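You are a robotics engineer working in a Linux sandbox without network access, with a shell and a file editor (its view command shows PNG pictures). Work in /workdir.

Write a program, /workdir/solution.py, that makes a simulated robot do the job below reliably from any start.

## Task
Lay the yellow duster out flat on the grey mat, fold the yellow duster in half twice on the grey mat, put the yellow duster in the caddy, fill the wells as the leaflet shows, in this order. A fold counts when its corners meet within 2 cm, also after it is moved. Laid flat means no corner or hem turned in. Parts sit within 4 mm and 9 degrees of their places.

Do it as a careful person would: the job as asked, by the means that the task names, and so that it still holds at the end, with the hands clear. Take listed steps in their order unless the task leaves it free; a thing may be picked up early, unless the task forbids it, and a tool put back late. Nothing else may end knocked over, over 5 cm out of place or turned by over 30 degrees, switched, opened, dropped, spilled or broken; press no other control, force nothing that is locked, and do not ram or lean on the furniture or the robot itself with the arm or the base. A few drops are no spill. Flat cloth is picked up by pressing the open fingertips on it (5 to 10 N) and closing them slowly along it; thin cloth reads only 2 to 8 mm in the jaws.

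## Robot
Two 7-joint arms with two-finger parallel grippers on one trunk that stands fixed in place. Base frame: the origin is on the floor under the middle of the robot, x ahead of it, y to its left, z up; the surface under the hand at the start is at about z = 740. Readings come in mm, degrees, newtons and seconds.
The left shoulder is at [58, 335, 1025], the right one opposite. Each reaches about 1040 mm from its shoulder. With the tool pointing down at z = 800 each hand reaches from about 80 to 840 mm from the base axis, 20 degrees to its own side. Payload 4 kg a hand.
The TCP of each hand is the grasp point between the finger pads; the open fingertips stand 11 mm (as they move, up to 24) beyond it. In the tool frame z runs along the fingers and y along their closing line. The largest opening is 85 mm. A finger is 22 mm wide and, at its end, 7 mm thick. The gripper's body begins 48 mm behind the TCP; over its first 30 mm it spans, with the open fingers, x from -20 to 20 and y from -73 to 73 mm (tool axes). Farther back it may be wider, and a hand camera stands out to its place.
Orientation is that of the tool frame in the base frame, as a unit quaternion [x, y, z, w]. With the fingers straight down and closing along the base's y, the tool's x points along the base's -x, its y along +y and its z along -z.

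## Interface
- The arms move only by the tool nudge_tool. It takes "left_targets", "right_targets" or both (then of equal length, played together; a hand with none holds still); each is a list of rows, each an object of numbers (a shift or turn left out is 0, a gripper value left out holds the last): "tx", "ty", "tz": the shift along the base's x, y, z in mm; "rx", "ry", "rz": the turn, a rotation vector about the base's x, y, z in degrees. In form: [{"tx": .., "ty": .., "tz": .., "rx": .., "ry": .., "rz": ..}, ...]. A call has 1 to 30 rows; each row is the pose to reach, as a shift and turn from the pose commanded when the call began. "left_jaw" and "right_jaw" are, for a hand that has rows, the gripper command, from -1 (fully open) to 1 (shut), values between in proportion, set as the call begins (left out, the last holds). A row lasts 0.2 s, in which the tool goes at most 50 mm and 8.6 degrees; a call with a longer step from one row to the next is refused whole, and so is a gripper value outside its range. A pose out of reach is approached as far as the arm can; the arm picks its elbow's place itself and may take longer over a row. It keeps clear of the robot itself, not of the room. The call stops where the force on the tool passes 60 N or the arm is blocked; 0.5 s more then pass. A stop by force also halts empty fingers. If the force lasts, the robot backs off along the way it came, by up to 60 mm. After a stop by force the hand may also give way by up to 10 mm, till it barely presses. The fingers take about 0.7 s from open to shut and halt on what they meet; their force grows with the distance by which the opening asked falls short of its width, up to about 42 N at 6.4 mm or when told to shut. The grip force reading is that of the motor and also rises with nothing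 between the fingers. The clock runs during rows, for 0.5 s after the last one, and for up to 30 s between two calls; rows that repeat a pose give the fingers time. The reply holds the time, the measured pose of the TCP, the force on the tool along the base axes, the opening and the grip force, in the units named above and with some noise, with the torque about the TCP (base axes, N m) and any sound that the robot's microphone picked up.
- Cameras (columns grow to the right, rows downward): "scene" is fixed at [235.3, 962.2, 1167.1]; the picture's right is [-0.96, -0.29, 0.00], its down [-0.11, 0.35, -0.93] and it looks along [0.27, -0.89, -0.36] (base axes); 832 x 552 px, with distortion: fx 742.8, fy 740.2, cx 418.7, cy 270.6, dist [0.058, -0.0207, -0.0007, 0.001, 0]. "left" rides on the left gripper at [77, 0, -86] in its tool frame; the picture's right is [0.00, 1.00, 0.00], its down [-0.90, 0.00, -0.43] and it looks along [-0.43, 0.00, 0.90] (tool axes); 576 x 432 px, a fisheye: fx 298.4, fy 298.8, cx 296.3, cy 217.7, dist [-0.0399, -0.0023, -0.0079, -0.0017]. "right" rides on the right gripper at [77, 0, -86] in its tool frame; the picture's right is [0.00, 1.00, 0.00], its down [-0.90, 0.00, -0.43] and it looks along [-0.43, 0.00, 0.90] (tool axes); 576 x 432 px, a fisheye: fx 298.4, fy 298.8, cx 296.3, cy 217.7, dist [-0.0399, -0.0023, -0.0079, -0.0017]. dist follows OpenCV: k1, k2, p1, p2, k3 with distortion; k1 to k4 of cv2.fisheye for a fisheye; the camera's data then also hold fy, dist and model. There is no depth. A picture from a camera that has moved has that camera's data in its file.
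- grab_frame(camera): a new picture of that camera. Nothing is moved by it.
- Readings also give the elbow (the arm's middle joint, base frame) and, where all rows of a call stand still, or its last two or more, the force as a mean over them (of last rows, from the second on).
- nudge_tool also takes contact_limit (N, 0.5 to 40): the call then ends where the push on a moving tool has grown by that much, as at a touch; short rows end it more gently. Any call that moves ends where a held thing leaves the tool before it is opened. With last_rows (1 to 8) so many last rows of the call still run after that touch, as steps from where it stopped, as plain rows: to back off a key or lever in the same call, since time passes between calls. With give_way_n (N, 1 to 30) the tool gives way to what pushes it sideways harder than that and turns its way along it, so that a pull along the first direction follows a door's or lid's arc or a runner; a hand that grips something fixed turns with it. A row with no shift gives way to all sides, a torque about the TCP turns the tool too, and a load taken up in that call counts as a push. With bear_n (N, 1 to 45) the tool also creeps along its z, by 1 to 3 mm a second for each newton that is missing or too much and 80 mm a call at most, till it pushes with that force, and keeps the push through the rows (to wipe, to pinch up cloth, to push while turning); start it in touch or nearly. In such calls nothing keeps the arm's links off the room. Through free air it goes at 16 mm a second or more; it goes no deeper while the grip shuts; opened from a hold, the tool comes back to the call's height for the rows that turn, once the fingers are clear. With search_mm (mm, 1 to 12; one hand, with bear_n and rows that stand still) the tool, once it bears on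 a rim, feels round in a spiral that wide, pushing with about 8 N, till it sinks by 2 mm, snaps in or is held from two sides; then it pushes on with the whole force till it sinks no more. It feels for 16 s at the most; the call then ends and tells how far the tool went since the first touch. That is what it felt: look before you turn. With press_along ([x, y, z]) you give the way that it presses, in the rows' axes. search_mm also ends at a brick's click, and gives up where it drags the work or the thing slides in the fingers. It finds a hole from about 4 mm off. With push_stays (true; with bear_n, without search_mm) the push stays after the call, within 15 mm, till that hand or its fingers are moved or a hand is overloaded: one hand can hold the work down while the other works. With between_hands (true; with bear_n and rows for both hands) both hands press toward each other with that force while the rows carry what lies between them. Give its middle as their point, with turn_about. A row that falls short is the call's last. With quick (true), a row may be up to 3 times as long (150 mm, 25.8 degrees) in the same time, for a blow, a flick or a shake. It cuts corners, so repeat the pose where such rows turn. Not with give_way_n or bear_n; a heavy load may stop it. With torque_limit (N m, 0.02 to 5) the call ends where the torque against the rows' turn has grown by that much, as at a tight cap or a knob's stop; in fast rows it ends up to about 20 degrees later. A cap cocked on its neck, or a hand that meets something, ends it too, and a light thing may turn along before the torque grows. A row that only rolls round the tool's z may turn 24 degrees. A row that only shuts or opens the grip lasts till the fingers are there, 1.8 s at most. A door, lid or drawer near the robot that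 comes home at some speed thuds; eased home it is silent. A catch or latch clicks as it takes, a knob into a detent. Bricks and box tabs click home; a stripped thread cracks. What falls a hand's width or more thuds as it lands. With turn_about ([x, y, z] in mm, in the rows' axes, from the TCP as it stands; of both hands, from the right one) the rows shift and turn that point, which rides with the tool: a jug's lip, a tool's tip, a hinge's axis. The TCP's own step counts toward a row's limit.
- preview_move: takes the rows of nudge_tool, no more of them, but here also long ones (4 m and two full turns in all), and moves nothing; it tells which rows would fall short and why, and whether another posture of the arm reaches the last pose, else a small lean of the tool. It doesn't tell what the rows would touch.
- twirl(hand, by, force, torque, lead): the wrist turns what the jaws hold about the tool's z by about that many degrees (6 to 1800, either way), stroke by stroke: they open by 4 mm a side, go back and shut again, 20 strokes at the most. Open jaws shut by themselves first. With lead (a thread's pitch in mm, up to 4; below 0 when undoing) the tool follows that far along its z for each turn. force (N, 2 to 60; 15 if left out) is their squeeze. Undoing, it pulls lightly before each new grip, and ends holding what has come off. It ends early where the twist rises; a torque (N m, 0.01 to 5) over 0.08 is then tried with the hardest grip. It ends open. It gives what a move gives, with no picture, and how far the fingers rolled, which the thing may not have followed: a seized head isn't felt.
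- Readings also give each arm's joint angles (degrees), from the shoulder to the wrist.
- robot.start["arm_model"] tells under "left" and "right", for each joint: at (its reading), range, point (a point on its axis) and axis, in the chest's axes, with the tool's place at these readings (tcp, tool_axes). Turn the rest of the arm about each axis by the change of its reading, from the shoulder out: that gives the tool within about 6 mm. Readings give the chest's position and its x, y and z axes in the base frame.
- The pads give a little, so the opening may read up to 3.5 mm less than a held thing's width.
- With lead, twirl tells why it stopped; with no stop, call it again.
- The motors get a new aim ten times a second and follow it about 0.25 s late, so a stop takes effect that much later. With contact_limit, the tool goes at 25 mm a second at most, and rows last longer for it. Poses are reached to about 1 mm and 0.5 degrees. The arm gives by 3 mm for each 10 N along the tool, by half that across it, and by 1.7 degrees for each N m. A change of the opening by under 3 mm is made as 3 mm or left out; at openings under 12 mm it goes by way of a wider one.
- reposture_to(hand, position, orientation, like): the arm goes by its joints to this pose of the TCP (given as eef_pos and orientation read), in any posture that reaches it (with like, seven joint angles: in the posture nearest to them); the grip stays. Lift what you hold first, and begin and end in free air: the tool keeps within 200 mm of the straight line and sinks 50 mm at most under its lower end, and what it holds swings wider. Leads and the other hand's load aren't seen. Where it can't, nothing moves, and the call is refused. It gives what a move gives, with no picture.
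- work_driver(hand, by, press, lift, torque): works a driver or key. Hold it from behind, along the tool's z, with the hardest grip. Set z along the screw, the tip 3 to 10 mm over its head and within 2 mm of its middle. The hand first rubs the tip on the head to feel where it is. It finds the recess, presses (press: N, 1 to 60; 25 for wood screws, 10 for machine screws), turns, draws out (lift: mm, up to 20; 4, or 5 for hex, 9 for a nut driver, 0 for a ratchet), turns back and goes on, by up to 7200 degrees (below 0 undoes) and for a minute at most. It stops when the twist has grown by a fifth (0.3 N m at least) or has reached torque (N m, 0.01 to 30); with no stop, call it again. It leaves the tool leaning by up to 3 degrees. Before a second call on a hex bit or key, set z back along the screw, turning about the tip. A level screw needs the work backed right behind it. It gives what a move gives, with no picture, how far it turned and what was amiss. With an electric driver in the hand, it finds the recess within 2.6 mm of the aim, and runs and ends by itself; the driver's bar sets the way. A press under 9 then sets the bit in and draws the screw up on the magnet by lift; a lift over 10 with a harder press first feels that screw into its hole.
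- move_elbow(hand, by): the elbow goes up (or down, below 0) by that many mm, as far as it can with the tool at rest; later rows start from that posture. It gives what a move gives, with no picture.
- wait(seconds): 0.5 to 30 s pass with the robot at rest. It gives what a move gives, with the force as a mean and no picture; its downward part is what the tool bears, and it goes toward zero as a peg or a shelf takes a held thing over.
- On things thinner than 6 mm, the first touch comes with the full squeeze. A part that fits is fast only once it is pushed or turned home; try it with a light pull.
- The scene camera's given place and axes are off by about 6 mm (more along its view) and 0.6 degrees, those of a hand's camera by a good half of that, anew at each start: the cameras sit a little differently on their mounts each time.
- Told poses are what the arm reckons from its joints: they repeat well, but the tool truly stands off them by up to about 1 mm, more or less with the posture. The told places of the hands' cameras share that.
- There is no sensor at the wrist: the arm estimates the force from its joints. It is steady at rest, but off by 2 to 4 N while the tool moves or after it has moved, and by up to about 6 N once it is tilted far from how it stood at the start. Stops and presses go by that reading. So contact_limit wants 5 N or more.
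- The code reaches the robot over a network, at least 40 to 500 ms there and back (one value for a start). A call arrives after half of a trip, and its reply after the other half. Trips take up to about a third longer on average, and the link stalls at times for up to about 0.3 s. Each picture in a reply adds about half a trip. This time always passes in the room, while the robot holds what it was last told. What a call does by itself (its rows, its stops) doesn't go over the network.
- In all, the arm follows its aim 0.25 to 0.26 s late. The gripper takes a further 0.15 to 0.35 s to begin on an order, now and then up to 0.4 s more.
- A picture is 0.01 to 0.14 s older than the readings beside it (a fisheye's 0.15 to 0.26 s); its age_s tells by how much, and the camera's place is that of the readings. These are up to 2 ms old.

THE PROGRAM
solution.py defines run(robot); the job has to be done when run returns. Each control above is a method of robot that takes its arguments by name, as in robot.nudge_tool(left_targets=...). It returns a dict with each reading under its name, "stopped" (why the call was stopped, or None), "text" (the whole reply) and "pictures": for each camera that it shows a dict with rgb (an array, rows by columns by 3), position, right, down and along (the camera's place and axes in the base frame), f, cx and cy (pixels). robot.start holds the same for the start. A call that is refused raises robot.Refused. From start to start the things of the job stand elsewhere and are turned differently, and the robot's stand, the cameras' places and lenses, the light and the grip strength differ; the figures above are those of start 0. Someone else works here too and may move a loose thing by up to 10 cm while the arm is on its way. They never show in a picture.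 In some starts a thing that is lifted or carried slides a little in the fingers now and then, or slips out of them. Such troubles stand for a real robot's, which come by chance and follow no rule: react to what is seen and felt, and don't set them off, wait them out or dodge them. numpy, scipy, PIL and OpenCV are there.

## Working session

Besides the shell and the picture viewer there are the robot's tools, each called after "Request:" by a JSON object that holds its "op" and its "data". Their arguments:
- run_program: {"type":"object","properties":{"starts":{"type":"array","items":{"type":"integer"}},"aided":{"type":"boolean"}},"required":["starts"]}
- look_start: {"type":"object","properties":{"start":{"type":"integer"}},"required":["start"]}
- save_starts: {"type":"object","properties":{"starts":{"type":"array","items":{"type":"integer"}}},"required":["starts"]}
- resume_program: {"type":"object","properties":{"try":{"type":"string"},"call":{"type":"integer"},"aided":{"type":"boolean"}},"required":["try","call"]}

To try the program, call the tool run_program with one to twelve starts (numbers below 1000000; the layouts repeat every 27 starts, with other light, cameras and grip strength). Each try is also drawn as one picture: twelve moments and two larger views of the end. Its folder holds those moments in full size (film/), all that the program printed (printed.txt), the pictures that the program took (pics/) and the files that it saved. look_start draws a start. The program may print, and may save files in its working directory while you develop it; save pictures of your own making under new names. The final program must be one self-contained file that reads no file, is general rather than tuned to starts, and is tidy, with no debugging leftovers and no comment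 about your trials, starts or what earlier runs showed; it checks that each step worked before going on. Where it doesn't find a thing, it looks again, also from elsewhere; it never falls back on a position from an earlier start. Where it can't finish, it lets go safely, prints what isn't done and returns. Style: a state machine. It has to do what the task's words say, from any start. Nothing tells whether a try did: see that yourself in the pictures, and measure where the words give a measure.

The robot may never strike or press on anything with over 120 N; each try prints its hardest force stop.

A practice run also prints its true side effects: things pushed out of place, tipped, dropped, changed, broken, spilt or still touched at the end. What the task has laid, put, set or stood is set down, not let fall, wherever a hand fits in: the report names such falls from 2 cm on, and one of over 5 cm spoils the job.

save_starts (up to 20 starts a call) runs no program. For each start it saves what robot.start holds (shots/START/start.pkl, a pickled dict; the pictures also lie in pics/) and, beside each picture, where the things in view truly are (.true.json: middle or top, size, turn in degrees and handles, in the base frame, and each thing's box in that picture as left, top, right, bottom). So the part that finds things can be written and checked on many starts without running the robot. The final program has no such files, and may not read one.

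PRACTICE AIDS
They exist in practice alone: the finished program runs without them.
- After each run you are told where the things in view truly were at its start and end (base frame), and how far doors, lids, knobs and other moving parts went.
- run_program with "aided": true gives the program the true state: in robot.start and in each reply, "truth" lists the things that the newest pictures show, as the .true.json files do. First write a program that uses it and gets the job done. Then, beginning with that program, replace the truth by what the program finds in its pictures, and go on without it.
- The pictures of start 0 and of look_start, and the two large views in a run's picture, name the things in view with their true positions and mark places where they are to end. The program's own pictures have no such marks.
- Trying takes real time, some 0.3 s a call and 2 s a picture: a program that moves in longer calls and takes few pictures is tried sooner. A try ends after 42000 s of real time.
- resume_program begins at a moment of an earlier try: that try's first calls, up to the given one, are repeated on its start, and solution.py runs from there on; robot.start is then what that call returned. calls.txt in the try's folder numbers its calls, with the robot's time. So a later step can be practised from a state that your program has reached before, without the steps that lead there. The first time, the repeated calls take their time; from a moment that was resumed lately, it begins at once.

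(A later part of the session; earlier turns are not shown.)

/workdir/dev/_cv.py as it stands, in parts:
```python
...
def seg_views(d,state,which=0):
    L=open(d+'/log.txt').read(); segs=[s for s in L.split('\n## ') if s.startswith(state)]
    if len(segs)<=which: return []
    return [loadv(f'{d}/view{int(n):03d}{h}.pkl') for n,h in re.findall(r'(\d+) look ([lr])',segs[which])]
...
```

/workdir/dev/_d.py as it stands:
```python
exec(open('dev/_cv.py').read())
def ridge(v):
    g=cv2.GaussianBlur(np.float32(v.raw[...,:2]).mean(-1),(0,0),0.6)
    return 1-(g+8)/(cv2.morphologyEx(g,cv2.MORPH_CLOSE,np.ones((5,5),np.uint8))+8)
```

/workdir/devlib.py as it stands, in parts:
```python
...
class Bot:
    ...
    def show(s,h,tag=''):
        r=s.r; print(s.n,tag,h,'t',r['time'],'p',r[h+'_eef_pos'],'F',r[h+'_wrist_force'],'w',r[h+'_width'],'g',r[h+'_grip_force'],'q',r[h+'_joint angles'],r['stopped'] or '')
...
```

```bash
cd /workdir; cat src/g_bottles.py src/i_plan.py src/j_fill.py src/y_job.py
```

```text
# ---------------------------------------------------------------- seeing the bottles

BOARD_Z = TABLE_Z + 6
BOTTLE_SPREAD = np.array([1, 1, 0.6, 0.04, 0.04, 0.04])


def bottle_score(kind, views, guesses, width):
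    """How well the views show such a bottle at each guess.

    Its marks have a height, a radius and an arc: 0 at the outline's side, 1 facing the camera, -1 facing away.
    """
    outline = [(h, kind.radius, 0) for h in np.linspace(3, kind.shoulder - 3, 6)]
    outline += [(h, CAP_RADIUS, 0) for h in (kind.neck + 4, kind.rim - 2)]
    outline += [(h, r, arc) for h, r, arcs in ((0, kind.radius, (0.3, 0.6, 0.9)), (kind.rim, CAP_RADIUS, (-0.4, -0.8)),
                                               (kind.neck, CAP_RADIUS, (0.5, 0.85)), (kind.shoulder, kind.radius, (-0.25,))) for arc in arcs]
    body = list(itertools.product((5, 14, 24, kind.shoulder - 6), [kind.radius], (0.45, 0.8)))
    cap = [(kind.rim - 2, 5, 0), (kind.rim - 2, 6, 0.7)]
    heights, radii, arcs = np.repeat(outline + body + cap, 2, 0).T
    sides = np.resize([1, -1], len(arcs))
    first_body, first_cap = 2 * len(outline), 2 * len(outline + body)
    middles, axes = guesses[:, None, :3], guesses[:, None, 3:]
    spine = middles + axes * (heights - MIDDLE)[:, None]
    edges, bodies, caps = [], [], []
    for view in views:
        across = np.cross(axes, view.place - middles)
        grazing = np.arcsin(np.minimum(radii / np.maximum(norm(across), 1), 0.9))
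        from_below = ((view.place - spine) * axes).sum(-1) < 0
        facing = np.sign(arcs) * np.where(from_below & np.isin(heights, (0, kind.rim)), -1, 1)
        angles = (grazing + np.abs(arcs) * (facing * np.pi / 2 - grazing))[..., None]
        across, front = unit(across) * sides[:, None], np.cross(unit(across), axes)
        points = spine + radii[:, None] * (np.cos(angles) * across + np.sin(angles) * front)
        ways = np.where(arcs[:, None] == 0, axes, np.cos(angles) * front - np.sin(angles) * across)
        edges.append(view.edge(points[:, :first_body], ways[:, :first_body], width))
        bodies.append(view.colour(kind.colour, points[:, first_body:first_cap]))
        caps.append(view.colour(kind.cap, points[:, first_cap:]))
    return pooled(edges) * np.sqrt(pooled(bodies) * (0.1 + 0.9 * pooled(caps)))


def at_rest(kind, guesses):
    """The guesses, changed so that they stand, lean or lie on the table or on something flat on it."""
    tilt = np.degrees(np.arccos(unit(guesses[:, 3:])[:, 2]))
    tilt = np.radians(np.where(tilt < 20, 0, np.where(tilt > 85, 90, tilt)))
    axes = unit(level(guesses[:, 3:])) * np.sin(tilt)[:, None] + UP * np.cos(tilt)[:, None]
    above = MIDDLE * np.cos(tilt) + kind.radius * np.sin(tilt)
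    return np.c_[guesses[:, :2], np.clip(guesses[:, 2], TABLE_Z + above, BOARD_Z + above), axes]


def fit_bottle(kind, views, seeds, others=()):
    """The best bottle of the kind with its middle near one of the seeds, and not inside the others."""
    balls = np.concatenate([other.balls() for other in others] + [np.zeros((1, 4))])

    def score(guesses, width):
        free = (norm(guesses[:, None, :3] - balls[:, :3]) > balls[:, 3] + kind.radius - 6).all(1)
        leaning = np.abs(guesses[:, 5] - 0.5) < 0.49
        return bottle_score(kind, views, guesses, width) * free * (1 - 0.06 * leaning)

    rise = ramp(seeds[:, 2:], TABLE_Z + kind.radius + 4, TABLE_Z + MIDDLE + 4) ** 2
    guesses = at_rest(kind, np.c_[seeds, unit(level(CHANCE.normal(size=seeds.shape))) * np.sqrt(1 - rise ** 2) + UP * rise])
    guesses = distinct(guesses, score(guesses, 2.5), 20, 10 * BOTTLE_SPREAD)
    return Bottle(kind, *climb(score, guesses, BOTTLE_SPREAD, lambda guesses: at_rest(kind, guesses), (5, 4, 4, 3, 2, 2, 1, 1, 0.5, 0.3)))


def refit_bottle(bottle, views, others=(), reach=8):
    """Search again round a bottle."""
    seeds = bottle.middle + CHANCE.normal(size=(1500, 3)) * [reach, reach, 4]
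    return fit_bottle(bottle.kind, views, seeds, others)


def find_bottle(kind, views, frame, xs, ys, others=()):
    """Search a part of the table for the bottle, most of all where its colour is."""
    places = np.stack([grid(frame, np.arange(*xs, 5.0), np.arange(*ys, 5.0), TABLE_Z + z - frame.origin[2]) for z in (13, 21, 29, 35)], 2)
    likeness = pooled([view.colour(kind.colour, places[..., None, :]) for view in views])
    weights = np.maximum(cv2.blur(likeness, (3, 3)) - 0.7 * cv2.blur(likeness, (13, 13)), 0).ravel() ** 3 + 1e-9
    seeds = CHANCE.choice(places.reshape(-1, 3), 3000, p=weights / weights.sum())
    first = fit_bottle(kind, views, seeds + CHANCE.normal(size=seeds.shape) * 2, others)
    return max(first, refit_bottle(first, views, others), key=lambda bottle: bottle.score)


def fit_held(bottle, view, tool):
    """The bottle as the hand's camera sees it; it may have slid or turned between the pads."""
    def settle(guesses):
        return np.c_[guesses[:, :3], unit(guesses[:, 3:] - np.outer(guesses[:, 3:] @ tool[:, 1], tool[:, 1]))]

    def score(guesses, width):
        return bottle_score(bottle.kind, [view], guesses, width) * ramp(np.abs((guesses[:, :3] - bottle.middle) @ tool[:, 1]), 4, 1.5)

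    return Bottle(bottle.kind, *climb(score, np.tile(bottle.guess, (8, 1)), BOTTLE_SPREAD * 0.7, settle, (4, 4, 3, 2, 2, 1, 1, 0.5, 0.3), 80))
# ---------------------------------------------------------------- planning how to move a bottle

FINGER_GAP, CARRY_Z = 3.5, TABLE_Z + 170
WRIST_BOXES = np.array([[[-58, -28, -125], [-28, 28, -73]], [[18, -26, -122], [104, 26, -72]],
                        [[-44, -44, -300], [44, 44, -88]], [[30, -50, -172], [84, 50, -120]]])
ROLLS = np.arange(-180, 180, 15)


@dataclass(frozen=True)
class Grasp:
    """The fingertips' height along a bottle, the fingers' angle to its axis, and whether the camera faces its foot."""
    kind: Kind
    height: float
    angle: float
    sees_foot: bool

    @property
    def opening(self):
        return 2 * (self.kind.radius + FINGER_GAP)

    def poses(self, bottle, rolls):
        """Places and tools, the hand being rolled round the bottle from straight above it."""
        axis, (cos, sin, _) = bottle.axis, toward(self.angle)
        down = unit(axis * axis[2] - UP + [1e-6, 0, 0])
        inward = np.outer(np.cos(np.radians(rolls)), down) + np.outer(np.sin(np.radians(rolls)), np.cross(axis, down))
        x, z = (axis * sin + inward * cos) * (-1 if self.sees_foot else 1), inward * sin - axis * cos
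        beyond = np.clip(self.kind.radius - 2.5 - 11 * abs(cos), 0, 10 * sin)
        return bottle.at(self.height) + inward * beyond - z * tip_length(2 * self.kind.radius), np.stack([x, np.cross(z, x), z], -1)

    def pose(self, bottle, roll):
        places, tools = self.poses(bottle, [roll])
        return places[0], tools[0]

    def cost(self):
        """Low for a long line of contact near the bottle's middle."""
        bottle, heights = Bottle.standing(self.kind, 0 * UP), np.arange(0.5, self.kind.shoulder)
        place, tool = self.pose(bottle, 0)
        x, _, z = ((bottle.at(heights) - place) @ tool).T
        held = heights[(np.abs(x) < 11) & (z < tip_length(2 * self.kind.radius))]
        if len(held) < 7:
            return np.inf
        return 0.6 * max(16 - len(held), 0) + 0.08 * abs(held.mean() - MIDDLE) + 5 * (self.angle < 70 and not self.sees_foot)


class Planner:
    """Chooses grasps and places that the arm reaches and that keep the hand clear of everything else."""

    def __init__(self, arm, mat, caddy, leaflet, bottles):
        self.arm, self.mat, self.caddy, self.leaflet = arm, mat, caddy, leaflet
        rims = [caddy.world(rectangle(0, CADDY_HALF, 7, z)[:, :3]) for z in (0, -15)] + [leaflet.world(leaflet_edges(12)[:, :3])]
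        self.balls = np.concatenate([np.pad(np.concatenate(rims), ((0, 0), (0, 1)))] + [bottle.balls() for bottle in bottles])

    def ground(self, points):
        """The height of what lies under the points."""
        def on(frame, half):
            return (np.abs(frame.local(points)[..., :2]) < half).all(-1)

        x, y, _ = np.moveaxis(self.leaflet.local(points), -1, 0)
        slope = np.clip(x / LEAFLET_SLOPE[0], 0, 1) * LEAFLET_SLOPE[2] * (np.abs(y) < LEAFLET_HALF)
        return np.select([on(self.caddy, CADDY_HALF), on(self.mat, MAT_HALF)], [CADDY_Z + 2, MAT_Z], TABLE_Z + slope)

    def clearance(self, places, tools, opening):
        """For each pose the least gap between the hand and anything else. The fingertips may come nearer to the ground."""
        boxes = np.concatenate([finger_boxes(opening), WRIST_BOXES])
        corners = np.array([corner for box in boxes for corner in itertools.product(*box.T)])
        points = places[:, None] + corners @ tools.transpose(0, 2, 1)
        gaps = (points[..., 2] - self.ground(points) + 2.5 * (corners[:, 2] > 0)).min(1)
        balls = self.balls[norm(self.balls[:, :3] - places.mean(0)) < 220]
        for k in np.flatnonzero(gaps > -10):
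            beyond = np.abs(((balls[:, :3] - places[k]) @ tools[k])[:, None] - boxes.mean(1)) - np.ptp(boxes, axis=1) / 2
            gaps[k] = np.min(norm(np.maximum(beyond, 0)) + np.minimum(beyond.max(-1), 0) - balls[:, 3:], initial=gaps[k])
        return gaps

    def reach_cost(self, place, tool):
        poses = (place, tool), (np.r_[place[:2], CARRY_Z], tool)
        slack = min(min(self.arm.slack(pose), (norm(level(self.arm.reach(pose))) - 200) / 4) for pose in poses)
        return np.inf if slack < 2 else 0.2 * max(20 - slack, 0)

    def best_roll(self, grasp, bottle):
        """The least cost of having the bottle so in the hand at its place, and the roll for it."""
        places, tools = grasp.poses(bottle, ROLLS)
        gaps = self.clearance(places, tools, grasp.opening)
        costs = 2 * np.maximum(4 - gaps, 0) + 0.5 * np.maximum(2 - gaps, 0) ** 2 + 0.1 * np.maximum(12 - gaps, 0)
        costs += 12 * np.abs(tools[:, 2, 1]) + 6 * (1 + tools[:, 2, 2])
        best = np.inf, 0
        for k in np.argsort(costs):
            if costs[k] < min(best[0], 60):
                best = min(best, (costs[k] + self.reach_cost(places[k], tools[k]), ROLLS[k]))
        return best

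    def waiting_places(self, kind):
        """Free places on the mat, standing or lying, from which the bottle is easy to take, each with its cost."""
        for x, y in itertools.product((-110, -30, 50), (90, 0)):
            spot = self.mat.at(x, y)
            back = level(self.arm.shoulder - spot)
            if 500 < norm(back) < 690 and norm(level(self.balls[:, :3] - spot)).min() > 70:
                yield Bottle.standing(kind, spot), 8
                yield from ((Bottle(kind, np.r_[spot + UP * kind.radius, toward(heading(back) + swing)]), 14) for swing in (0, -40, 40))

    def best_goal(self, grasp, goals, budget=np.inf):
        """Of places with their costs the cheapest for the grasp: its whole cost, the place and the roll there."""
        best = budget, None, 0
        for goal, detour in goals:
            if detour < best[0]:
                cost, roll = self.best_roll(grasp, goal)
                best = min(best, (detour + cost, goal, roll), key=lambda choice: choice[0])
        return best

    def plan(self, bottle, well, failed):
        """The best way toward the well: a grasp, its roll here, the bottle's next place and the roll there."""
        kind, budget, best = bottle.kind, np.inf, None
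        goals = [(well, 0), *self.waiting_places(kind)]
        grasps = [Grasp(kind, height, angle, sees_foot) for height in (12, 20, 30, 33, 36, 40)
                  for angle in (0, 15, 30, 40, 48, 60, 75, 90, 105, 120) for sees_foot in (True, False) if angle or sees_foot]
        for grasp in sorted(grasps, key=Grasp.cost):
            cost = grasp.cost() + 8 * sum(other.kind == kind and other.angle == grasp.angle for other in failed)
            here, roll = self.best_roll(grasp, bottle) if cost < budget else (np.inf, 0)
            if cost + here < budget:
                there, goal, next_roll = self.best_goal(grasp, goals, budget - cost - here)
                if goal:
                    budget, best = cost + here + there, (grasp, roll, goal, next_roll)
        self.cost = budget
        if best is None:
            raise Setback(f"there is no way to take the {kind.name}")
        return best
# ---------------------------------------------------------------- filling the wells

SEEN = 0.2
SQUEEZE = 6.5
SINK = {"bear_n": 6, "press_along": [0, 0, -1]}


def carried(bottle, pose, new_pose):
    """The bottle in the hand after that has gone from one pose to another."""
    spin = new_pose[1] @ pose[1].T
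    return Bottle(bottle.kind, np.r_[new_pose[0] + spin @ (bottle.middle - pose[0]), spin @ bottle.axis])


class BottleSteps:
    """The states that bring the bottles into their wells. The left hand does all of it."""

    def see(self, target, yaw, distance, lean=(0.0, 0.0, 0.0)):
        self.rig.fly({LEFT: self.rig.viewpoint(LEFT, target, yaw, distance, lean)}, {LEFT: 85}, CARRY_Z)
        return Evidence(self.rig.look(LEFT))

    def see_caddy(self):
        """Find the caddy left of the mat, from more places if need be."""
        views, guess = [], self.caddy or Frame(self.mat.at(0, 320), self.mat.yaw)
        for yaw, distance in ((110, 330), (250, 330), (180, 420)):
            views.append(self.see(guess.origin, yaw, distance))
            caddy, score = fit_caddy(views, guesses_round(guess, 140, 30, 4000), self.unfilled())
            if score > 0.27:
                self.caddy = caddy
                return views
        raise Setback("the caddy was not found")

    def see_wells(self):
        """Look at the wells from close above, to place the caddy exactly and to know which bottles sit in them."""
        for _ in range(2):
            view = self.see(self.caddy.at(100, 0), 90, 210)
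            caddy, score = fit_caddy([view], guesses_round(self.caddy, 6, 3, 200), self.unfilled())
            self.note("wells", round(score, 2), self.caddy.local(caddy.at(100, 0)).round(1))
            if score > 0.27:
                self.caddy = caddy
                return view
            self.see_caddy()
        raise Setback("the wells were not found")

    def unfilled(self):
        return [kind for kind in KINDS if kind not in self.filled]

    def in_well(self, kind):
        return Bottle.standing(kind, self.caddy.world(well_place(kind) - UP * CADDY_DEPTH))

    def others(self, kind):
        return [self.in_well(other) if other in self.filled else self.bottles[other]
                for other in KINDS if other != kind and (other in self.filled or other in self.bottles)]

    def find_bottles(self):
        """Find the bottles that are still out: left of the caddy, else anywhere round it and on the mat."""
        views, caddy = self.see_caddy(), self.caddy
        self.bottles = {}
        beside = [(-90, 205, 90, 15), (110, 205, 90, 15), (110, 205, 270, -15), (-90, 205, 270, -15)]
        around = [(-90, 400, 270, 0), (110, 400, 270, 0), (90, 0, 200, 0), (-90, 0, 130, 0), (-90, -250, 90, 0), (110, -250, 90, 0)]
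        for spots, ys in ((beside, (90, 440)), (around, (-560, 620))):
            views += [self.see(caddy.at(x, y, -10), yaw, 300, lean * caddy.ey) for x, y, yaw, lean in spots]
            for kind in self.unfilled()[::-1]:
                if kind not in self.bottles:
                    bottle = find_bottle(kind, views, caddy, (-260, 340), ys, self.others(kind))
                    self.note(kind.name, round(bottle.score, 2), bottle.guess.round(2))
                    if bottle.score > SEEN:
                        self.bottles[kind] = bottle
            if len(self.bottles) == len(self.unfilled()):
                break
        self.leaflet = fit_leaflet(views, guesses_round(Frame(caddy.at(240, 0), caddy.yaw), 130, 25, 3000))[0]
        self.see_wells()
        return self.fetch

    def planner(self, kind):
        return Planner(self.rig.arms[LEFT], self.mat, self.caddy, self.leaflet, self.others(kind))

    def fetch(self):
        """Look at the next bottle again from close by, and pick it up."""
        kind = self.unfilled()[0]
        if kind not in self.bottles:
            raise Setback(f"the {kind.name} was not found")
        bottle, well, planner = self.bottles[kind], self.in_well(kind), self.planner(kind)
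        self.grasp, roll, self.goal, self.roll = planner.plan(bottle, well, self.failed)
        self.note(self.grasp.kind.name, self.grasp.height, self.grasp.angle, self.grasp.sees_foot, roll, self.goal.guess.round(1), self.roll, round(planner.cost))
        tool = self.grasp.pose(bottle, roll)[1]
        yaw, lean = yaw_and_lean(tool)
        views = [self.see(bottle.middle, yaw, distance, lean / 3 + side * level(tool[:, 1])) for side, distance in ((25, 250), (-5, 220))]
        seen = refit_bottle(bottle, views, self.others(kind))
        self.note("seen", round(seen.score, 2), (seen.guess - bottle.guess).round(2))
        if seen.score < 0.65 * bottle.score:
            return self.find_bottles
        self.bottles[kind] = seen
        if seen.gap(bottle) > 8:
            return self.fetch
        self.pick(seen, self.grasp.pose(seen, roll))
        return self.insert if self.goal is well else self.set_aside

    def pick(self, bottle, pose):
        """Come down gently with the fingers on both sides of the bottle, grip it and lift it."""
        rig, width = self.rig, 2 * bottle.kind.radius
        way = unit(UP - pose[1][:, 1] * pose[1][2, 1])
        above = pose[0] + way * (bottle.balls()[:, 2].max() + 44 - pose[0][2]), pose[1]
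        rig.fly({LEFT: (np.r_[above[0][:2], TRAVEL_Z], pose[1])}, {LEFT: self.grasp.opening})
        rig.go({LEFT: above}, step=20)
        self.peek()
        self.lower(pose, 4, 4)
        if rig.miss(LEFT, pose) > 7:
            raise Setback(f"the hand met something on its way to the {bottle.kind.name}")
        rig.hold([LEFT], {LEFT: width - SQUEEZE}, rows=2)
        place, tool = rig.pose(LEFT)
        centred = np.r_[bottle.middle - tool[:, 1] * ((bottle.middle - place) @ tool[:, 1]), unit(bottle.axis - tool[:, 1] * (bottle.axis @ tool[:, 1]))]
        self.held = Bottle(bottle.kind, centred), (place, tool)
        self.check_hold()
        self.note("grip", rig.opening(LEFT), rig.squeeze(LEFT))
        rig.go({LEFT: [(place + way * 12, tool), (np.r_[place[:2], CARRY_Z], tool)]}, step=15)
        self.check_hold()

    def lower(self, pose, step, near):
        """Move gently until the hand is near the pose or really bears on something."""
        for _ in range(3):
            before = self.rig.pose(LEFT)[0]
            self.rig.move({LEFT: pose}, step=step, contact_limit=7)
            if self.rig.miss(LEFT, pose) < near or self.rig.force(LEFT)[2] > 6 or norm(self.rig.pose(LEFT)[0] - before) < 1:
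                return

    def holds(self):
        return self.held is not None and abs(self.rig.opening(LEFT) - 2 * self.held[0].kind.radius + 0.8) < 3

    def check_hold(self):
        if not self.holds():
            raise Setback(f"the hand does not hold the {self.held[0].kind.name}")

    def in_hand(self):
        return carried(*self.held, self.rig.pose(LEFT))

    def carry_over(self, foot_z):
        """Bring the bottle over its goal, and see how it lies in the fingers. Returns the pose that puts it at the goal."""
        rig, goal = self.rig, self.goal
        pose = self.grasp.pose(goal, self.roll)
        rig.fly({LEFT: raised(pose, foot_z - goal.at(0)[2])}, height=CARRY_Z)
        self.check_hold()
        view, bottle = Evidence(rig.look(LEFT)), self.in_hand()
        self.note("inhand", rig.robot.n, bottle.kind.name, bottle.guess.round(4).tolist())
        self.seen = bottle, view
        tool = turn(np.degrees(np.cross(carried(*self.held, pose).axis, goal.axis))) @ pose[1]
        return pose[0] + goal.at(0) - carried(*self.held, (pose[0], tool)).at(0), tool

    def let_go(self):
        rig = self.rig
        rig.hold([LEFT], {LEFT: self.grasp.opening}, rows=2)
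        self.held = None
        place, tool = rig.pose(LEFT)
        rig.go({LEFT: [(place + UP * 40, tool), (np.r_[place[:2], TRAVEL_Z], tool)]}, step=15)

    def set_aside(self):
        """Put the bottle down on the mat, to take it with a better grasp."""
        rig, kind = self.rig, self.goal.kind
        pose = self.carry_over(self.goal.at(0)[2] + 25)
        rig.go({LEFT: raised(pose, 8)}, step=6)
        self.lower(raised(pose, -4), 1.2, 2)
        self.note("down", (self.in_hand().at(0) - self.goal.at(0)).round(1), rig.force(LEFT))
        self.bottles[kind] = Bottle(kind, self.goal.guess, SEEN)
        self.let_go()
        return self.fetch

    def insert(self):
        """Lower the bottle into its well, feeling for it if it comes down on the rim."""
        rig, kind = self.rig, self.goal.kind
        pose = self.carry_over(CADDY_Z + 12)
        rig.go({LEFT: raised(pose, CADDY_DEPTH + 7)}, step=5)
        self.lower(raised(pose, -4), 1.5, 8)
        self.note("sunk", (self.in_hand().at(0) - self.goal.at(0)).round(1), rig.force(LEFT))
        if self.in_hand().at(0)[2] > CADDY_Z - 6:
            rig.hold([LEFT], rows=5, search_mm=7, **SINK)
            self.note("searched", (self.in_hand().at(0) - self.goal.at(0)).round(1))
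        if self.in_hand().at(0)[2] > CADDY_Z - CADDY_DEPTH / 2:
            raise Setback(f"the {kind.name} did not go into its well")
        self.let_go()
        self.filled.append(kind)
        return self.check_wells

    def check_wells(self):
        view = self.see_wells()
        return self.fetch if self.unfilled() else None

    def recover(self):
        """Get the hand clear, put down what it still holds, and look for everything anew."""
        rig = self.rig
        self.failed += [self.grasp] if self.grasp else []
        place, tool = rig.pose(LEFT)
        rig.move({LEFT: (np.r_[place[:2], max(place[2], CARRY_Z)], tool)}, step=12)
        if self.holds():
            planner = self.planner(self.grasp.kind)
            _, self.goal, self.roll = planner.best_goal(self.grasp, planner.waiting_places(self.grasp.kind))
            return self.set_aside
        self.held = None
        return self.find_bottles
# ---------------------------------------------------------------- the state machine

class Job(DusterSteps, BottleSteps):
    """Each state is a method that returns the next one."""

    def __init__(self, robot):
        self.rig = ClothHands(robot)
        self.first_views = {hand: self.rig.view(hand, robot.start["pictures"][hand]) for hand in HANDS}
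        self.mat = self.duster = None
        self.stretches = self.smoothings = 0
        self.caddy = self.leaflet = self.held = self.grasp = self.goal = self.roll = None
        self.bottles, self.filled, self.failed = {}, [], []

    def survey(self):
        """Find the mat, and calibrate both hands' cameras on it."""
        rig, views = self.rig, list(self.first_views.values())
        for view in views:
            view.camera.balance([view])
        self.mat = guess_mat(views)
        if self.mat is None:
            raise Setback("the mat was not found")
        rig.repose(LEFT, rig.viewpoint(LEFT, self.mat.at(0, 330), 130, 330))
        rig.repose(RIGHT, rig.viewpoint(RIGHT, self.mat.origin, 150, 380))
        views += [rig.look(RIGHT), rig.look_at(RIGHT, self.mat.at(0, -30), 310, 350)]
        self.park(RIGHT)
        views += [rig.look_at(LEFT, self.mat.origin, yaw, distance) for yaw, distance in ((230, 380), (60, 340))]
        for camera in rig.cameras.values():
            camera.balance([view for view in views if view.camera is camera])
        self.mat = fit_mat(views, self.mat, list(rig.cameras.values()))
        self.park(LEFT)
        return self.find_duster

    def run(self):
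        state = self.survey
        for _ in range(60):
            if not state:
                return
            try:
                state = state()
            except Setback as setback:
                print(f"{state.__name__}: {setback}")
                if not self.bottles or len(self.failed) > 5:
                    return
                state = self.recover


def run(robot):
    Job(robot).run()
```

```bash
cd /workdir; cat dev/log.py build.py; for f in f3.sh lk.sh p.sh sh.sh tr2.sh; do echo "--- $f"; cat $f; done; cat sv.py; ls runs | tail -20
```

```text
# dev logging
import pickle, functools, os
LOG=open('log.txt','w'); TRUTH={}; VIEWS=[]
def log(*a): print(*a,file=LOG,flush=True)
def note(r):
    for t in r.get('truth') or []: TRUTH[t['name']+('_top' if 'top' in t else '')]=t
class Spy:
    def __init__(s,robot): s.r=robot; s.start=robot.start; s.Refused=robot.Refused; s.n=0; note(robot.start)
    def __getattr__(s,name):
        def f(**k):
            r=getattr(s.r,name)(**k); s.n+=1; note(r)
            if name=='grab_frame': log(s.n,'look',k['camera'],rel())
            elif name!='preview_move':
                hs=[h for h in HANDS if h+'_targets' in k or k.get('hand')==h]
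                log(s.n,name[:5],'t%.0f'%r['time'],*['%s p%s F%s w%.1f g%.0f q%s'%(h[0],np.round(r[h+'_eef_pos']).astype(int).tolist(),np.round(r[h+'_wrist_force']).astype(int).tolist(),r[h+'_width'],r[h+'_grip_force'],np.round(r[h+'_joint angles']).astype(int).tolist()) for h in hs],r['stopped'] or '',r.get('sound') or '')
            return r
        return f
BOT={}
def rel():
    if JOB and JOB.caddy:
        out=[]
        for k,t in TRUTH.items():
            if ('paint' in k or 'glue' in k or k=='caddy') and 'shirt' not in k:
                now=[*t['centre'],t['tilt'],t['yaw'] if k=='caddy' else 0]
                if k not in BOT or np.abs(np.subtract(now,BOT[k])).max()>1: BOT[k]=now; out.append('%s%s'%(k[:3],[int(x) for x in now]))
        if JOB.bottles or JOB.filled: return ' '.join(out)
    if 'yellow duster' not in TRUTH or 'grey mat' not in TRUTH: return ''
    t=TRUTH['grey mat']; m=JOB.mat if JOB and JOB.mat else Frame([*t['centre'][:2],744],wrap(t['yaw']+90)); d=TRUTH['yellow duster']
    return '%s top %d open %.2f'%(np.round(m.local(d['own_corners'])).astype(int).tolist(),d['top_z']-744,d['lies_open'])
JOB=None
log(os.getcwd()); np.set_printoptions(suppress=True,linewidth=200)
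Job.note=lambda self,*a: log('#>',*a)
Job.peek=lambda self: [self.rig.view(h,self.rig.robot.grab_frame(camera=h)['pictures'][h]) for h in (HANDS if self.smoothings else HANDS[:1])]
def traced(f):
    @functools.wraps(f)
    def g(self,*a,**k):
        log('##',f.__name__,self.rig.robot.n,rel())
        pickle.dump(dict(state=f.__name__,cameras={h:(c.mount,c.gains) for h,c in self.rig.cameras.items()},mat=self.mat and (self.mat.origin,self.mat.yaw)),open('state.pkl','wb'))
        try: return f(self,*a,**k)
        except Setback as e: log('!!',f.__name__,e); raise
    return g
for name in 'survey find_duster clear_corners lay_flat check_flat stretch fold_once check_strip fold_twice check_packet stow check_stowed find_bottles fetch set_aside insert check_wells finish recover'.split():
    if hasattr(Job,name): setattr(Job,name,traced(getattr(Job,name)))
_view=Rig.view
def view(self,hand,picture):
    p=dict(picture); p['rgb']=cv2.imencode('.png',p['rgb'])[1]
    pickle.dump(dict(hand=hand,picture=p,pose=self.pose(hand),opening=self.opening(hand),truth=dict(TRUTH),mount=self.cameras[hand].mount,gains=self.cameras[hand].gains),open('view%03d%s.pkl'%(self.robot.n,hand[0]),'wb'))
    return _view(self,hand,picture)
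Rig.view=view
def run(robot):
    global JOB
    JOB=Job(Spy(robot)); JOB.run(); log('## end',JOB.rig.robot.n,rel())
"""python build.py [devfile ...]  -> solution.py (src/[a-y]_*.py, then dev files)"""
import glob,sys
parts=[open(f).read().strip('\n') for f in sorted(glob.glob('/workdir/src/[a-y]_*.py'))]
open('/workdir/lib.py','w').write('\n\n\n'.join(parts)+'\n')
parts+=[open(f).read().strip('\n') for f in sys.argv[1:]]
open('/workdir/solution.py','w').write('\n\n\n'.join(parts)+'\n')
--- f3.sh
#!/bin/bash
# f3.sh RUN : one line a start: corners c0 c1 c2 relative to c3 at the strip, the packet, after the tugs and at the end
python - "$@" <<'P'
import glob,re,sys,numpy as np
def arr(l):
    m=re.search(r'(\[\[.*\]\]) top',l); return np.array(eval(m[1]),float) if m else None
def fmt(a): return ' '.join('%3d,%3d'%tuple(r[:2]) for r in a)
def gap(c): return np.linalg.norm(c[:,None]-c,axis=2).max()
def one(c): return fmt((c-c[3])[:3])+' =%2d'%gap(c)
for d in sorted(sum([glob.glob(f'runs/{r}_*') for r in sys.argv[1:]],[])):
    L=open(d+'/log.txt').read(); var=re.search('## var (.*)',L); var=var[1] if var else ''
    bad=re.findall('!! (.*)',L); out=[d[5:8],d[-3:],var]
    def at(s): return L[L.index('## '+s):].split('\n')
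    if '## fold_twice' in L: b=arr(at('fold_twice')[0]); out+=['|',fmt([b[0]-b[3],b[1]-b[2]]),'w'+''.join(re.findall('#> grip (.*)',L))]
    if '## check_packet' in L: l=next(l for l in at('check_packet') if ' look ' in l); out+=['|',one(arr(l)),'h'+re.search(r'top (\d+)',l)[1]]
    if '## stow' in L: l=at('stow')[0]; out+=['| %dt'%L.count('#> tug'),one(arr(l)),'h'+re.search(r'top (\d+)',l)[1]]
    if '## check_stowed' in L: out+=['|',one(arr(next(l for l in at('check_stowed') if ' look ' in l)))]
    print(*out,*bad)
P
--- lk.sh
#!/bin/bash
grep -v "^[0-9]* nudge\|^/workdir" runs/$1*/log.txt | sed 's/look \(left\|right\)//; s/ open.*//' | awk '{k=$0; sub(/^[0-9]+ /,"",k); if(k!=p)print; p=k}' | cut -c1-160
--- p.sh
#!/bin/bash
rm -f v/a.png; python - "$@" < dev/_p.py
--- sh.sh
#!/bin/bash
# sh.sh RUNDIR first count [cols] : montage of saved views
python - "$@" <<'P'
import sys
from sv import *
d=glob.glob('runs/'+sys.argv[1]+'*')[0]; fs=sorted(glob.glob(d+'/view*.pkl')); a=int(sys.argv[2]); n=int(sys.argv[3])
fs=fs[a:a+n] if a>=0 or a+n<0 else fs[a:]
show([loadv(f).raw for f in fs],int(sys.argv[4]) if len(sys.argv)>4 else 4,float(sys.argv[5]) if len(sys.argv)>5 else 0.7,[f[-8:-4] for f in fs])
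P
--- tr2.sh
#!/bin/bash
# tr2.sh RUN FROM : corner trace, with the widest gap between corners
python - "$@" <<'P'
import sys,glob,re,numpy as np
run,frm=sys.argv[1:3]; to=sys.argv[3] if len(sys.argv)>3 else 'XXX'
for d in sorted(glob.glob(f'runs/{run}_start*'),key=lambda d:int(d.split('start')[1])):
    L=open(d+'/log.txt').read().split('\n'); print('==',d.split('start')[1],*[l[7:] for l in L if l.startswith('## var')]); on=False; last=None; w=''
    for l in L:
        on=on or l.startswith('## '+frm)
        if on and l.startswith('## '+to): break
        if not on: continue
        ws=re.findall(r' w(\d+\.\d) g',l)
        if ws: w='/'.join(ws)
        if l.startswith(('#>','!!')): print('  ',l[:110])
        m=re.search(r'(\[\[.*\]\]) top (\d+)',l)
        if m:
            c=np.array(eval(m[1])); 
            if l.startswith('##') and not l.startswith('## end'): print('  ',l.split()[1],l.split()[2])
            if last is None or abs(c-last).max()>2:
                D=np.linalg.norm(c[:,None]-c,axis=2); mean=c.mean(0)
                if D.max()>200: print('    %s-%s  gaps %d %d'%((c[0]-c[3])[:2].tolist(),(c[1]-c[2])[:2].tolist(),D[0,3],D[1,2]),'w'+w)
                else: print('    at',mean.round().astype(int).tolist(),*[','.join(map(str,r)) for r in (c-mean).round().astype(int)],'| max %d top %s w%s'%(D.max(),m[2],w))
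                last=c
P
import glob,pickle,cv2,numpy as np
from lib import *
from mont import montage
np.set_printoptions(precision=2,suppress=True,linewidth=170)
def surveys(): return sorted(glob.glob('/workdir/runs/*/survey.pkl'),key=lambda f:int(f.split('start')[1].split('/')[0])%27)
def load(f):
    d=pickle.load(open(f,'rb')); mounts={h:Camera() for h in HANDS}; views=[]
    for e in d['log']:
        p=dict(e['picture']); p['rgb']=cv2.imdecode(p['rgb'],1)
        v=View(p,mounts[e['hand']],e['pose'],e['opening']); v.tag=e['tag']; v.hand=e['hand']; views.append(v)
    for h in HANDS: mounts[h].balance([v for v in views if v.hand==h])
    return int(f.split('start')[1].split('/')[0]),views,d['truth'],mounts
def tframe(T,name='grey mat',z=744):
    t=T[name]; return Frame([*t['centre'][:2],z],wrap(t['yaw']+90))
def show(ims,cols,scale=1,labels=None): cv2.imwrite('/workdir/v/a.png',montage([np.clip(i[...,::-1] if i.ndim==3 else i,0,255).astype(np.uint8) for i in ims],cols,scale,labels))
def loadv(f):
    e=pickle.load(open(f,'rb')); c=Camera(); c.mount=e['mount']; c.gains=e['gains']; p=dict(e['picture']); p['rgb']=cv2.imdecode(p['rgb'],1)
    v=View(p,c,e['pose'],e['opening']); v.truth=e['truth']; v.hand=e['hand']; return v
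def loadmat(d):
    s=pickle.load(open(d+'/state.pkl','rb')); return Frame(*s['mat'])
091_start351
092_start351
093_start351
094_start351
095_start351
096_start351
097_start375
097_start376
097_start377
097_start378
097_start379
097_start380
097_start381
097_start382
097_start383
097_start384
097_start385
097_start386
098_start383
099_start383
```

```bash
cd /workdir; ./f3.sh 097; tail -22 runs/099_start383/log.txt | cut -c1-230; cat dev/_p.py; ls runs/097_start383
```

```text
097 375 35 38 12 |   5,-10   4, -2 w2.7 |  25,  2  -5, 17  -3, 21 =40 h34 | 2t  26, -1  16,-17  17,  4 =26 h33 |  28,  3  18,-10  20, 11 =28
097 376 55 38 12 |   2, -4  -1, -3 w3.2 |   8, -2  -6, -7  -6, 10 =22 h35 | 1t   8, -2   1,-11   5,  5 =16 h31 |   9, -3   3, -2   5, 10 =18
097 377 75 38 12 |   0, -6   0, -5 w3.5 |   8, -2  -1,  0  -9,  1 =22 h20 | 1t   9, -3   4, -2   1,  1 =14 h22 |   9, -4   3,  2   0,  5 =16
097 378 35 28 12 |   3,  0  -1, -3 w1.5 fold_twice a move with the duster was stopped: out of reach
097 379 55 28 12 |   3,-10  -1, -2 w1.5 |   7, -8 -13,  7  44,194 =205 h31 | 2t  11,-14 -12, -5 -21,170 =186 h42 stow the left hand does not hold the duster
097 380 75 28 12 |   2, -9   0, -6 w1.8 |  13, -4 -42, 77  40,156 =162 h29 | 2t  -6,-62 -39,-22  48, 43 =118 h42 | -84,-91 -44,-71  21, 38 =175
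097 381 35 38 20 |   5, -7   2, -1 w2.9 |  10, -3 -24,-13   1,  5 =37 h37 | 1t  11, -3  -8,-10  19,  9 =34 h29 |  13, -3 -12, -3   9, 15 =29
097 382 55 38 20 |   3, -6   0, -6 w3.2 |  13, -2  -7, -7  -6,  9 =30 h39 | 2t  13, -2  -2,-10  12,  8 =22 h33 |  12, -3  -2, -5   9, 10 =18
097 383 75 38 20 |   1, -7  -1, -2 w3.2 |   6, -6  -1, -8  -3,  7 =21 h17 | 1t   6, -6  -1, -8   2,  4 =17 h17 |   7, -4   1, -2   3,  8 =16
097 384 35 28 20 |   5, -7  -1, -9 w7.0 fold_twice a move with the duster was stopped: out of reach
097 385 55 28 20 |  -2, -7  -1, -7 w1.6 |   0,-10  -7, -2  30,183 =195 h39 | 2t  -8,-20 -12,-16  23,137 =160 h43 |  -3, -2 -13, -1  25,119 =128
097 386 75 28 20 |   3,-13   5, -5 w1.5 |  29,  9 -20, 52   4,166 =166 h28 | 2t  26,-49  -5,-12  50, 40 =92 h40 | -47,-121 -55,-149  39,-77 =159
3 look left [[3, -151, 2], [-3, 148, 5], [-2, 150, 1], [2, -144, 1]] top 13 open 0.52
4 nudge t241 l p[458, -65, 1025] F[-1, -2, 0] w4.0 g0 q[38, 37, -14, 59, 8, 85, 40]  
5 look left [[3, -151, 2], [-3, 148, 5], [-2, 150, 1], [2, -144, 1]] top 13 open 0.52
6 nudge t243 l p[457, 56, 1025] F[0, 0, 0] w4.0 g0 q[27, 26, -12, 78, 6, 77, 51]  
7 look left [[3, -151, 2], [-3, 148, 5], [-2, 150, 1], [2, -144, 1]] top 13 open 0.52
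#> xs -76.5 -72.5 149.5 -144.5
8 nudge t247 l p[472, 421, 1004] F[1, 0, 0] w4.0 g0 q[-10, 18, 4, 93, -2, 69, 64]  
9 nudge t251 r p[456, 127, 808] F[-2, 0, 2] w38.0 g0 q[52, 53, 6, 67, -4, 61, -47]  
10 nudge t252 r p[456, 126, 768] F[1, 0, 0] w38.0 g0 q[52, 57, 6, 67, -4, 58, -47]  
11 nudge t253 r p[456, 127, 768] F[-1, -1, 8] w38.0 g1 q[52, 57, 6, 68, -4, 57, -47]  
12 nudge t255 r p[457, 125, 768] F[0, 2, 8] w31.9 g1 q[52, 57, 6, 68, -4, 57, -46]  
13 nudge t257 r p[457, 122, 769] F[-1, 2, 7] w24.3 g0 q[52, 56, 6, 68, -4, 57, -46]  
14 nudge t258 r p[457, 119, 769] F[0, 2, 5] w18.4 g0 q[52, 56, 6, 69, -4, 57, -46]  
15 nudge t260 r p[457, 116, 770] F[-2, 1, 8] w12.3 g0 q[52, 56, 6, 70, -4, 56, -46]  
16 nudge t262 r p[457, 112, 770] F[1, 4, 4] w3.2 g39 q[51, 55, 6, 71, -4, 55, -46]  
17 nudge t263 r p[456, 109, 770] F[0, 2, 2] w3.2 g39 q[51, 55, 6, 71, -4, 56, -46]  
18 nudge t263 r p[456, 108, 771] F[0, 1, 0] w3.2 g39 q[51, 55, 6, 71, -4, 56, -46]  
19 look right [[13, -142, 1], [-22, 151, 2], [-14, 150, 1], [1, -145, 1]] top 21 open 0.49
#> grip 3.2
20 nudge t271 r p[456, -81, 823] F[-1, -1, 0] w3.2 g38 q[-18, 47, -39, 114, -28, 22, 18] stopped in row 29 (right hand): the arm was blocked (upper arm on something outside); the commanded pose is now the measured one 
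!! fold_twice a move with the duster was stopped: stopped in row 29 (right hand): the arm was blocked (upper arm on something outside); the commanded pose is now the measured one
## end 20 [[13, -143, 1], [-29, -21, 73], [-27, -17, 63], [1, -145, 1]] top 81 open 0.30
exec(open('dev/_d.py').read())
import sys
ims=[]
for d in sorted(sum([glob.glob('runs/'+a+'*') for a in sys.argv[1:]],[])):
    a=[v for v in seg_views(d,'fold_twice') if v.hand=='right']; b=seg_views(d,'check_packet'); r=[v for v in b if v.hand=='right']
    ims+=[v.raw[:340,60:520] for v in a[1:4]+r[:1]]
show(ims,4,0.72)
calls.txt
film
film.png
log.txt
pics
printed.txt
solution.py
state.pkl
view000l.pkl
view000r.pkl
view003r.pkl
view005r.pkl
view008l.pkl
view010l.pkl
view013r.pkl
view021r.pkl
view024l.pkl
view032r.pkl
view048l.pkl
view050l.pkl
view052l.pkl
view060l.pkl
view062l.pkl
view064l.pkl
view072l.pkl
view074l.pkl
view076l.pkl
view101l.pkl
view103l.pkl
view105l.pkl
view107l.pkl
view108r.pkl
view116l.pkl
view117r.pkl
view120l.pkl
view122l.pkl
view124l.pkl
view135l.pkl
view137l.pkl
view140l.pkl
view145l.pkl
view148r.pkl
view156r.pkl
view159l.pkl
view162l.pkl
view164l.pkl
view182l.pkl
```

View /workdir/runs/099_start383/film.png

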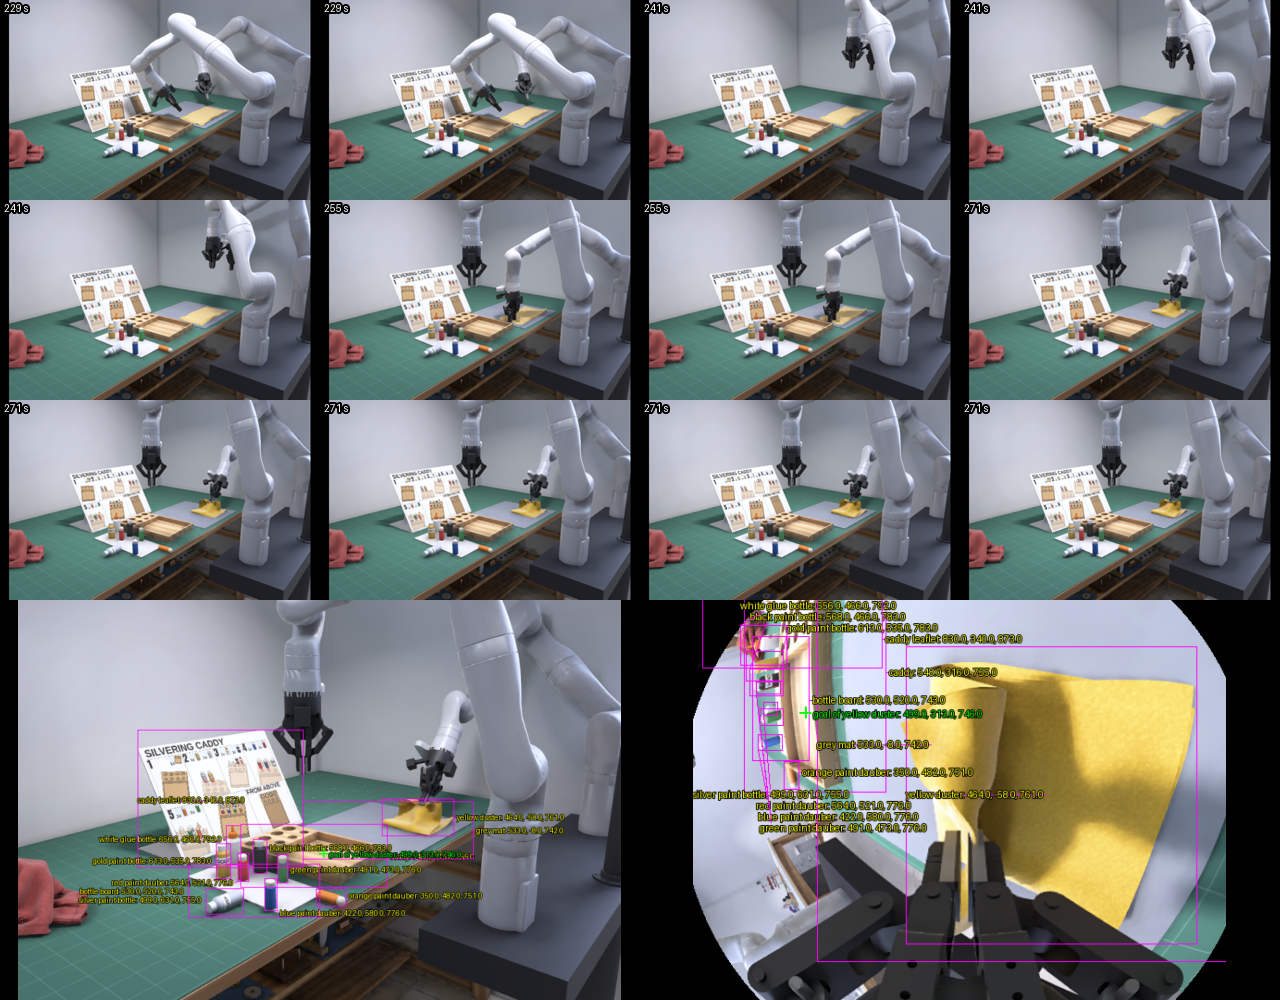

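```bash
cd /workdir; cat dev/_cv.py; cat dev/_d.py; python - <<'E'
exec(open('dev/_d.py').read())
ims=[]
for d in ('runs/097_start377','runs/097_start383'):
    a=seg_views(d,'fold_twice'); b=seg_views(d,'check_packet')
    print([v.hand for v in a],[v.hand for v in b])
    ims+=[v.raw for v in a[-3:]+b[:1]+[v for v in b if v.hand=='right'][:2]]
show(ims,3,0.75)
E
```

```text
from sv import *
import re
def seg_views(d,state,which=0):
    L=open(d+'/log.txt').read(); segs=[s for s in L.split('\n## ') if s.startswith(state)]
    if len(segs)<=which: return []
    return [loadv(f'{d}/view{int(n):03d}{h}.pkl') for n,h in re.findall(r'(\d+) look ([lr])',segs[which])]
def crop(v,ids=(0,1,2,3),r=60,k=3,mark=True):
    c=np.array(v.truth['yellow duster']['own_corners'],float); px=v.project(c); m=px[list(ids)].mean(0)
    im=cv2.warpAffine(v.raw,np.array([[k,0,k*(r-m[0])],[0,k,k*(r-m[1])]]),(2*r*k,2*r*k),flags=cv2.INTER_CUBIC)
    for i in ids if mark else ():
        p=tuple(int(x) for x in (px[i]-m+r)*k); cv2.circle(im,p,2,[(255,0,0),(0,160,0),(0,0,255),(255,0,255)][i],-1)
    return im
exec(open('dev/_cv.py').read())
def ridge(v):
    g=cv2.GaussianBlur(np.float32(v.raw[...,:2]).mean(-1),(0,0),0.6)
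    return 1-(g+8)/(cv2.morphologyEx(g,cv2.MORPH_CLOSE,np.ones((5,5),np.uint8))+8)
['left', 'left', 'left', 'left', 'left', 'left'] ['left', 'right', 'right', 'left']
['left', 'left', 'left', 'left', 'left', 'left'] ['left', 'right', 'right', 'left']
```

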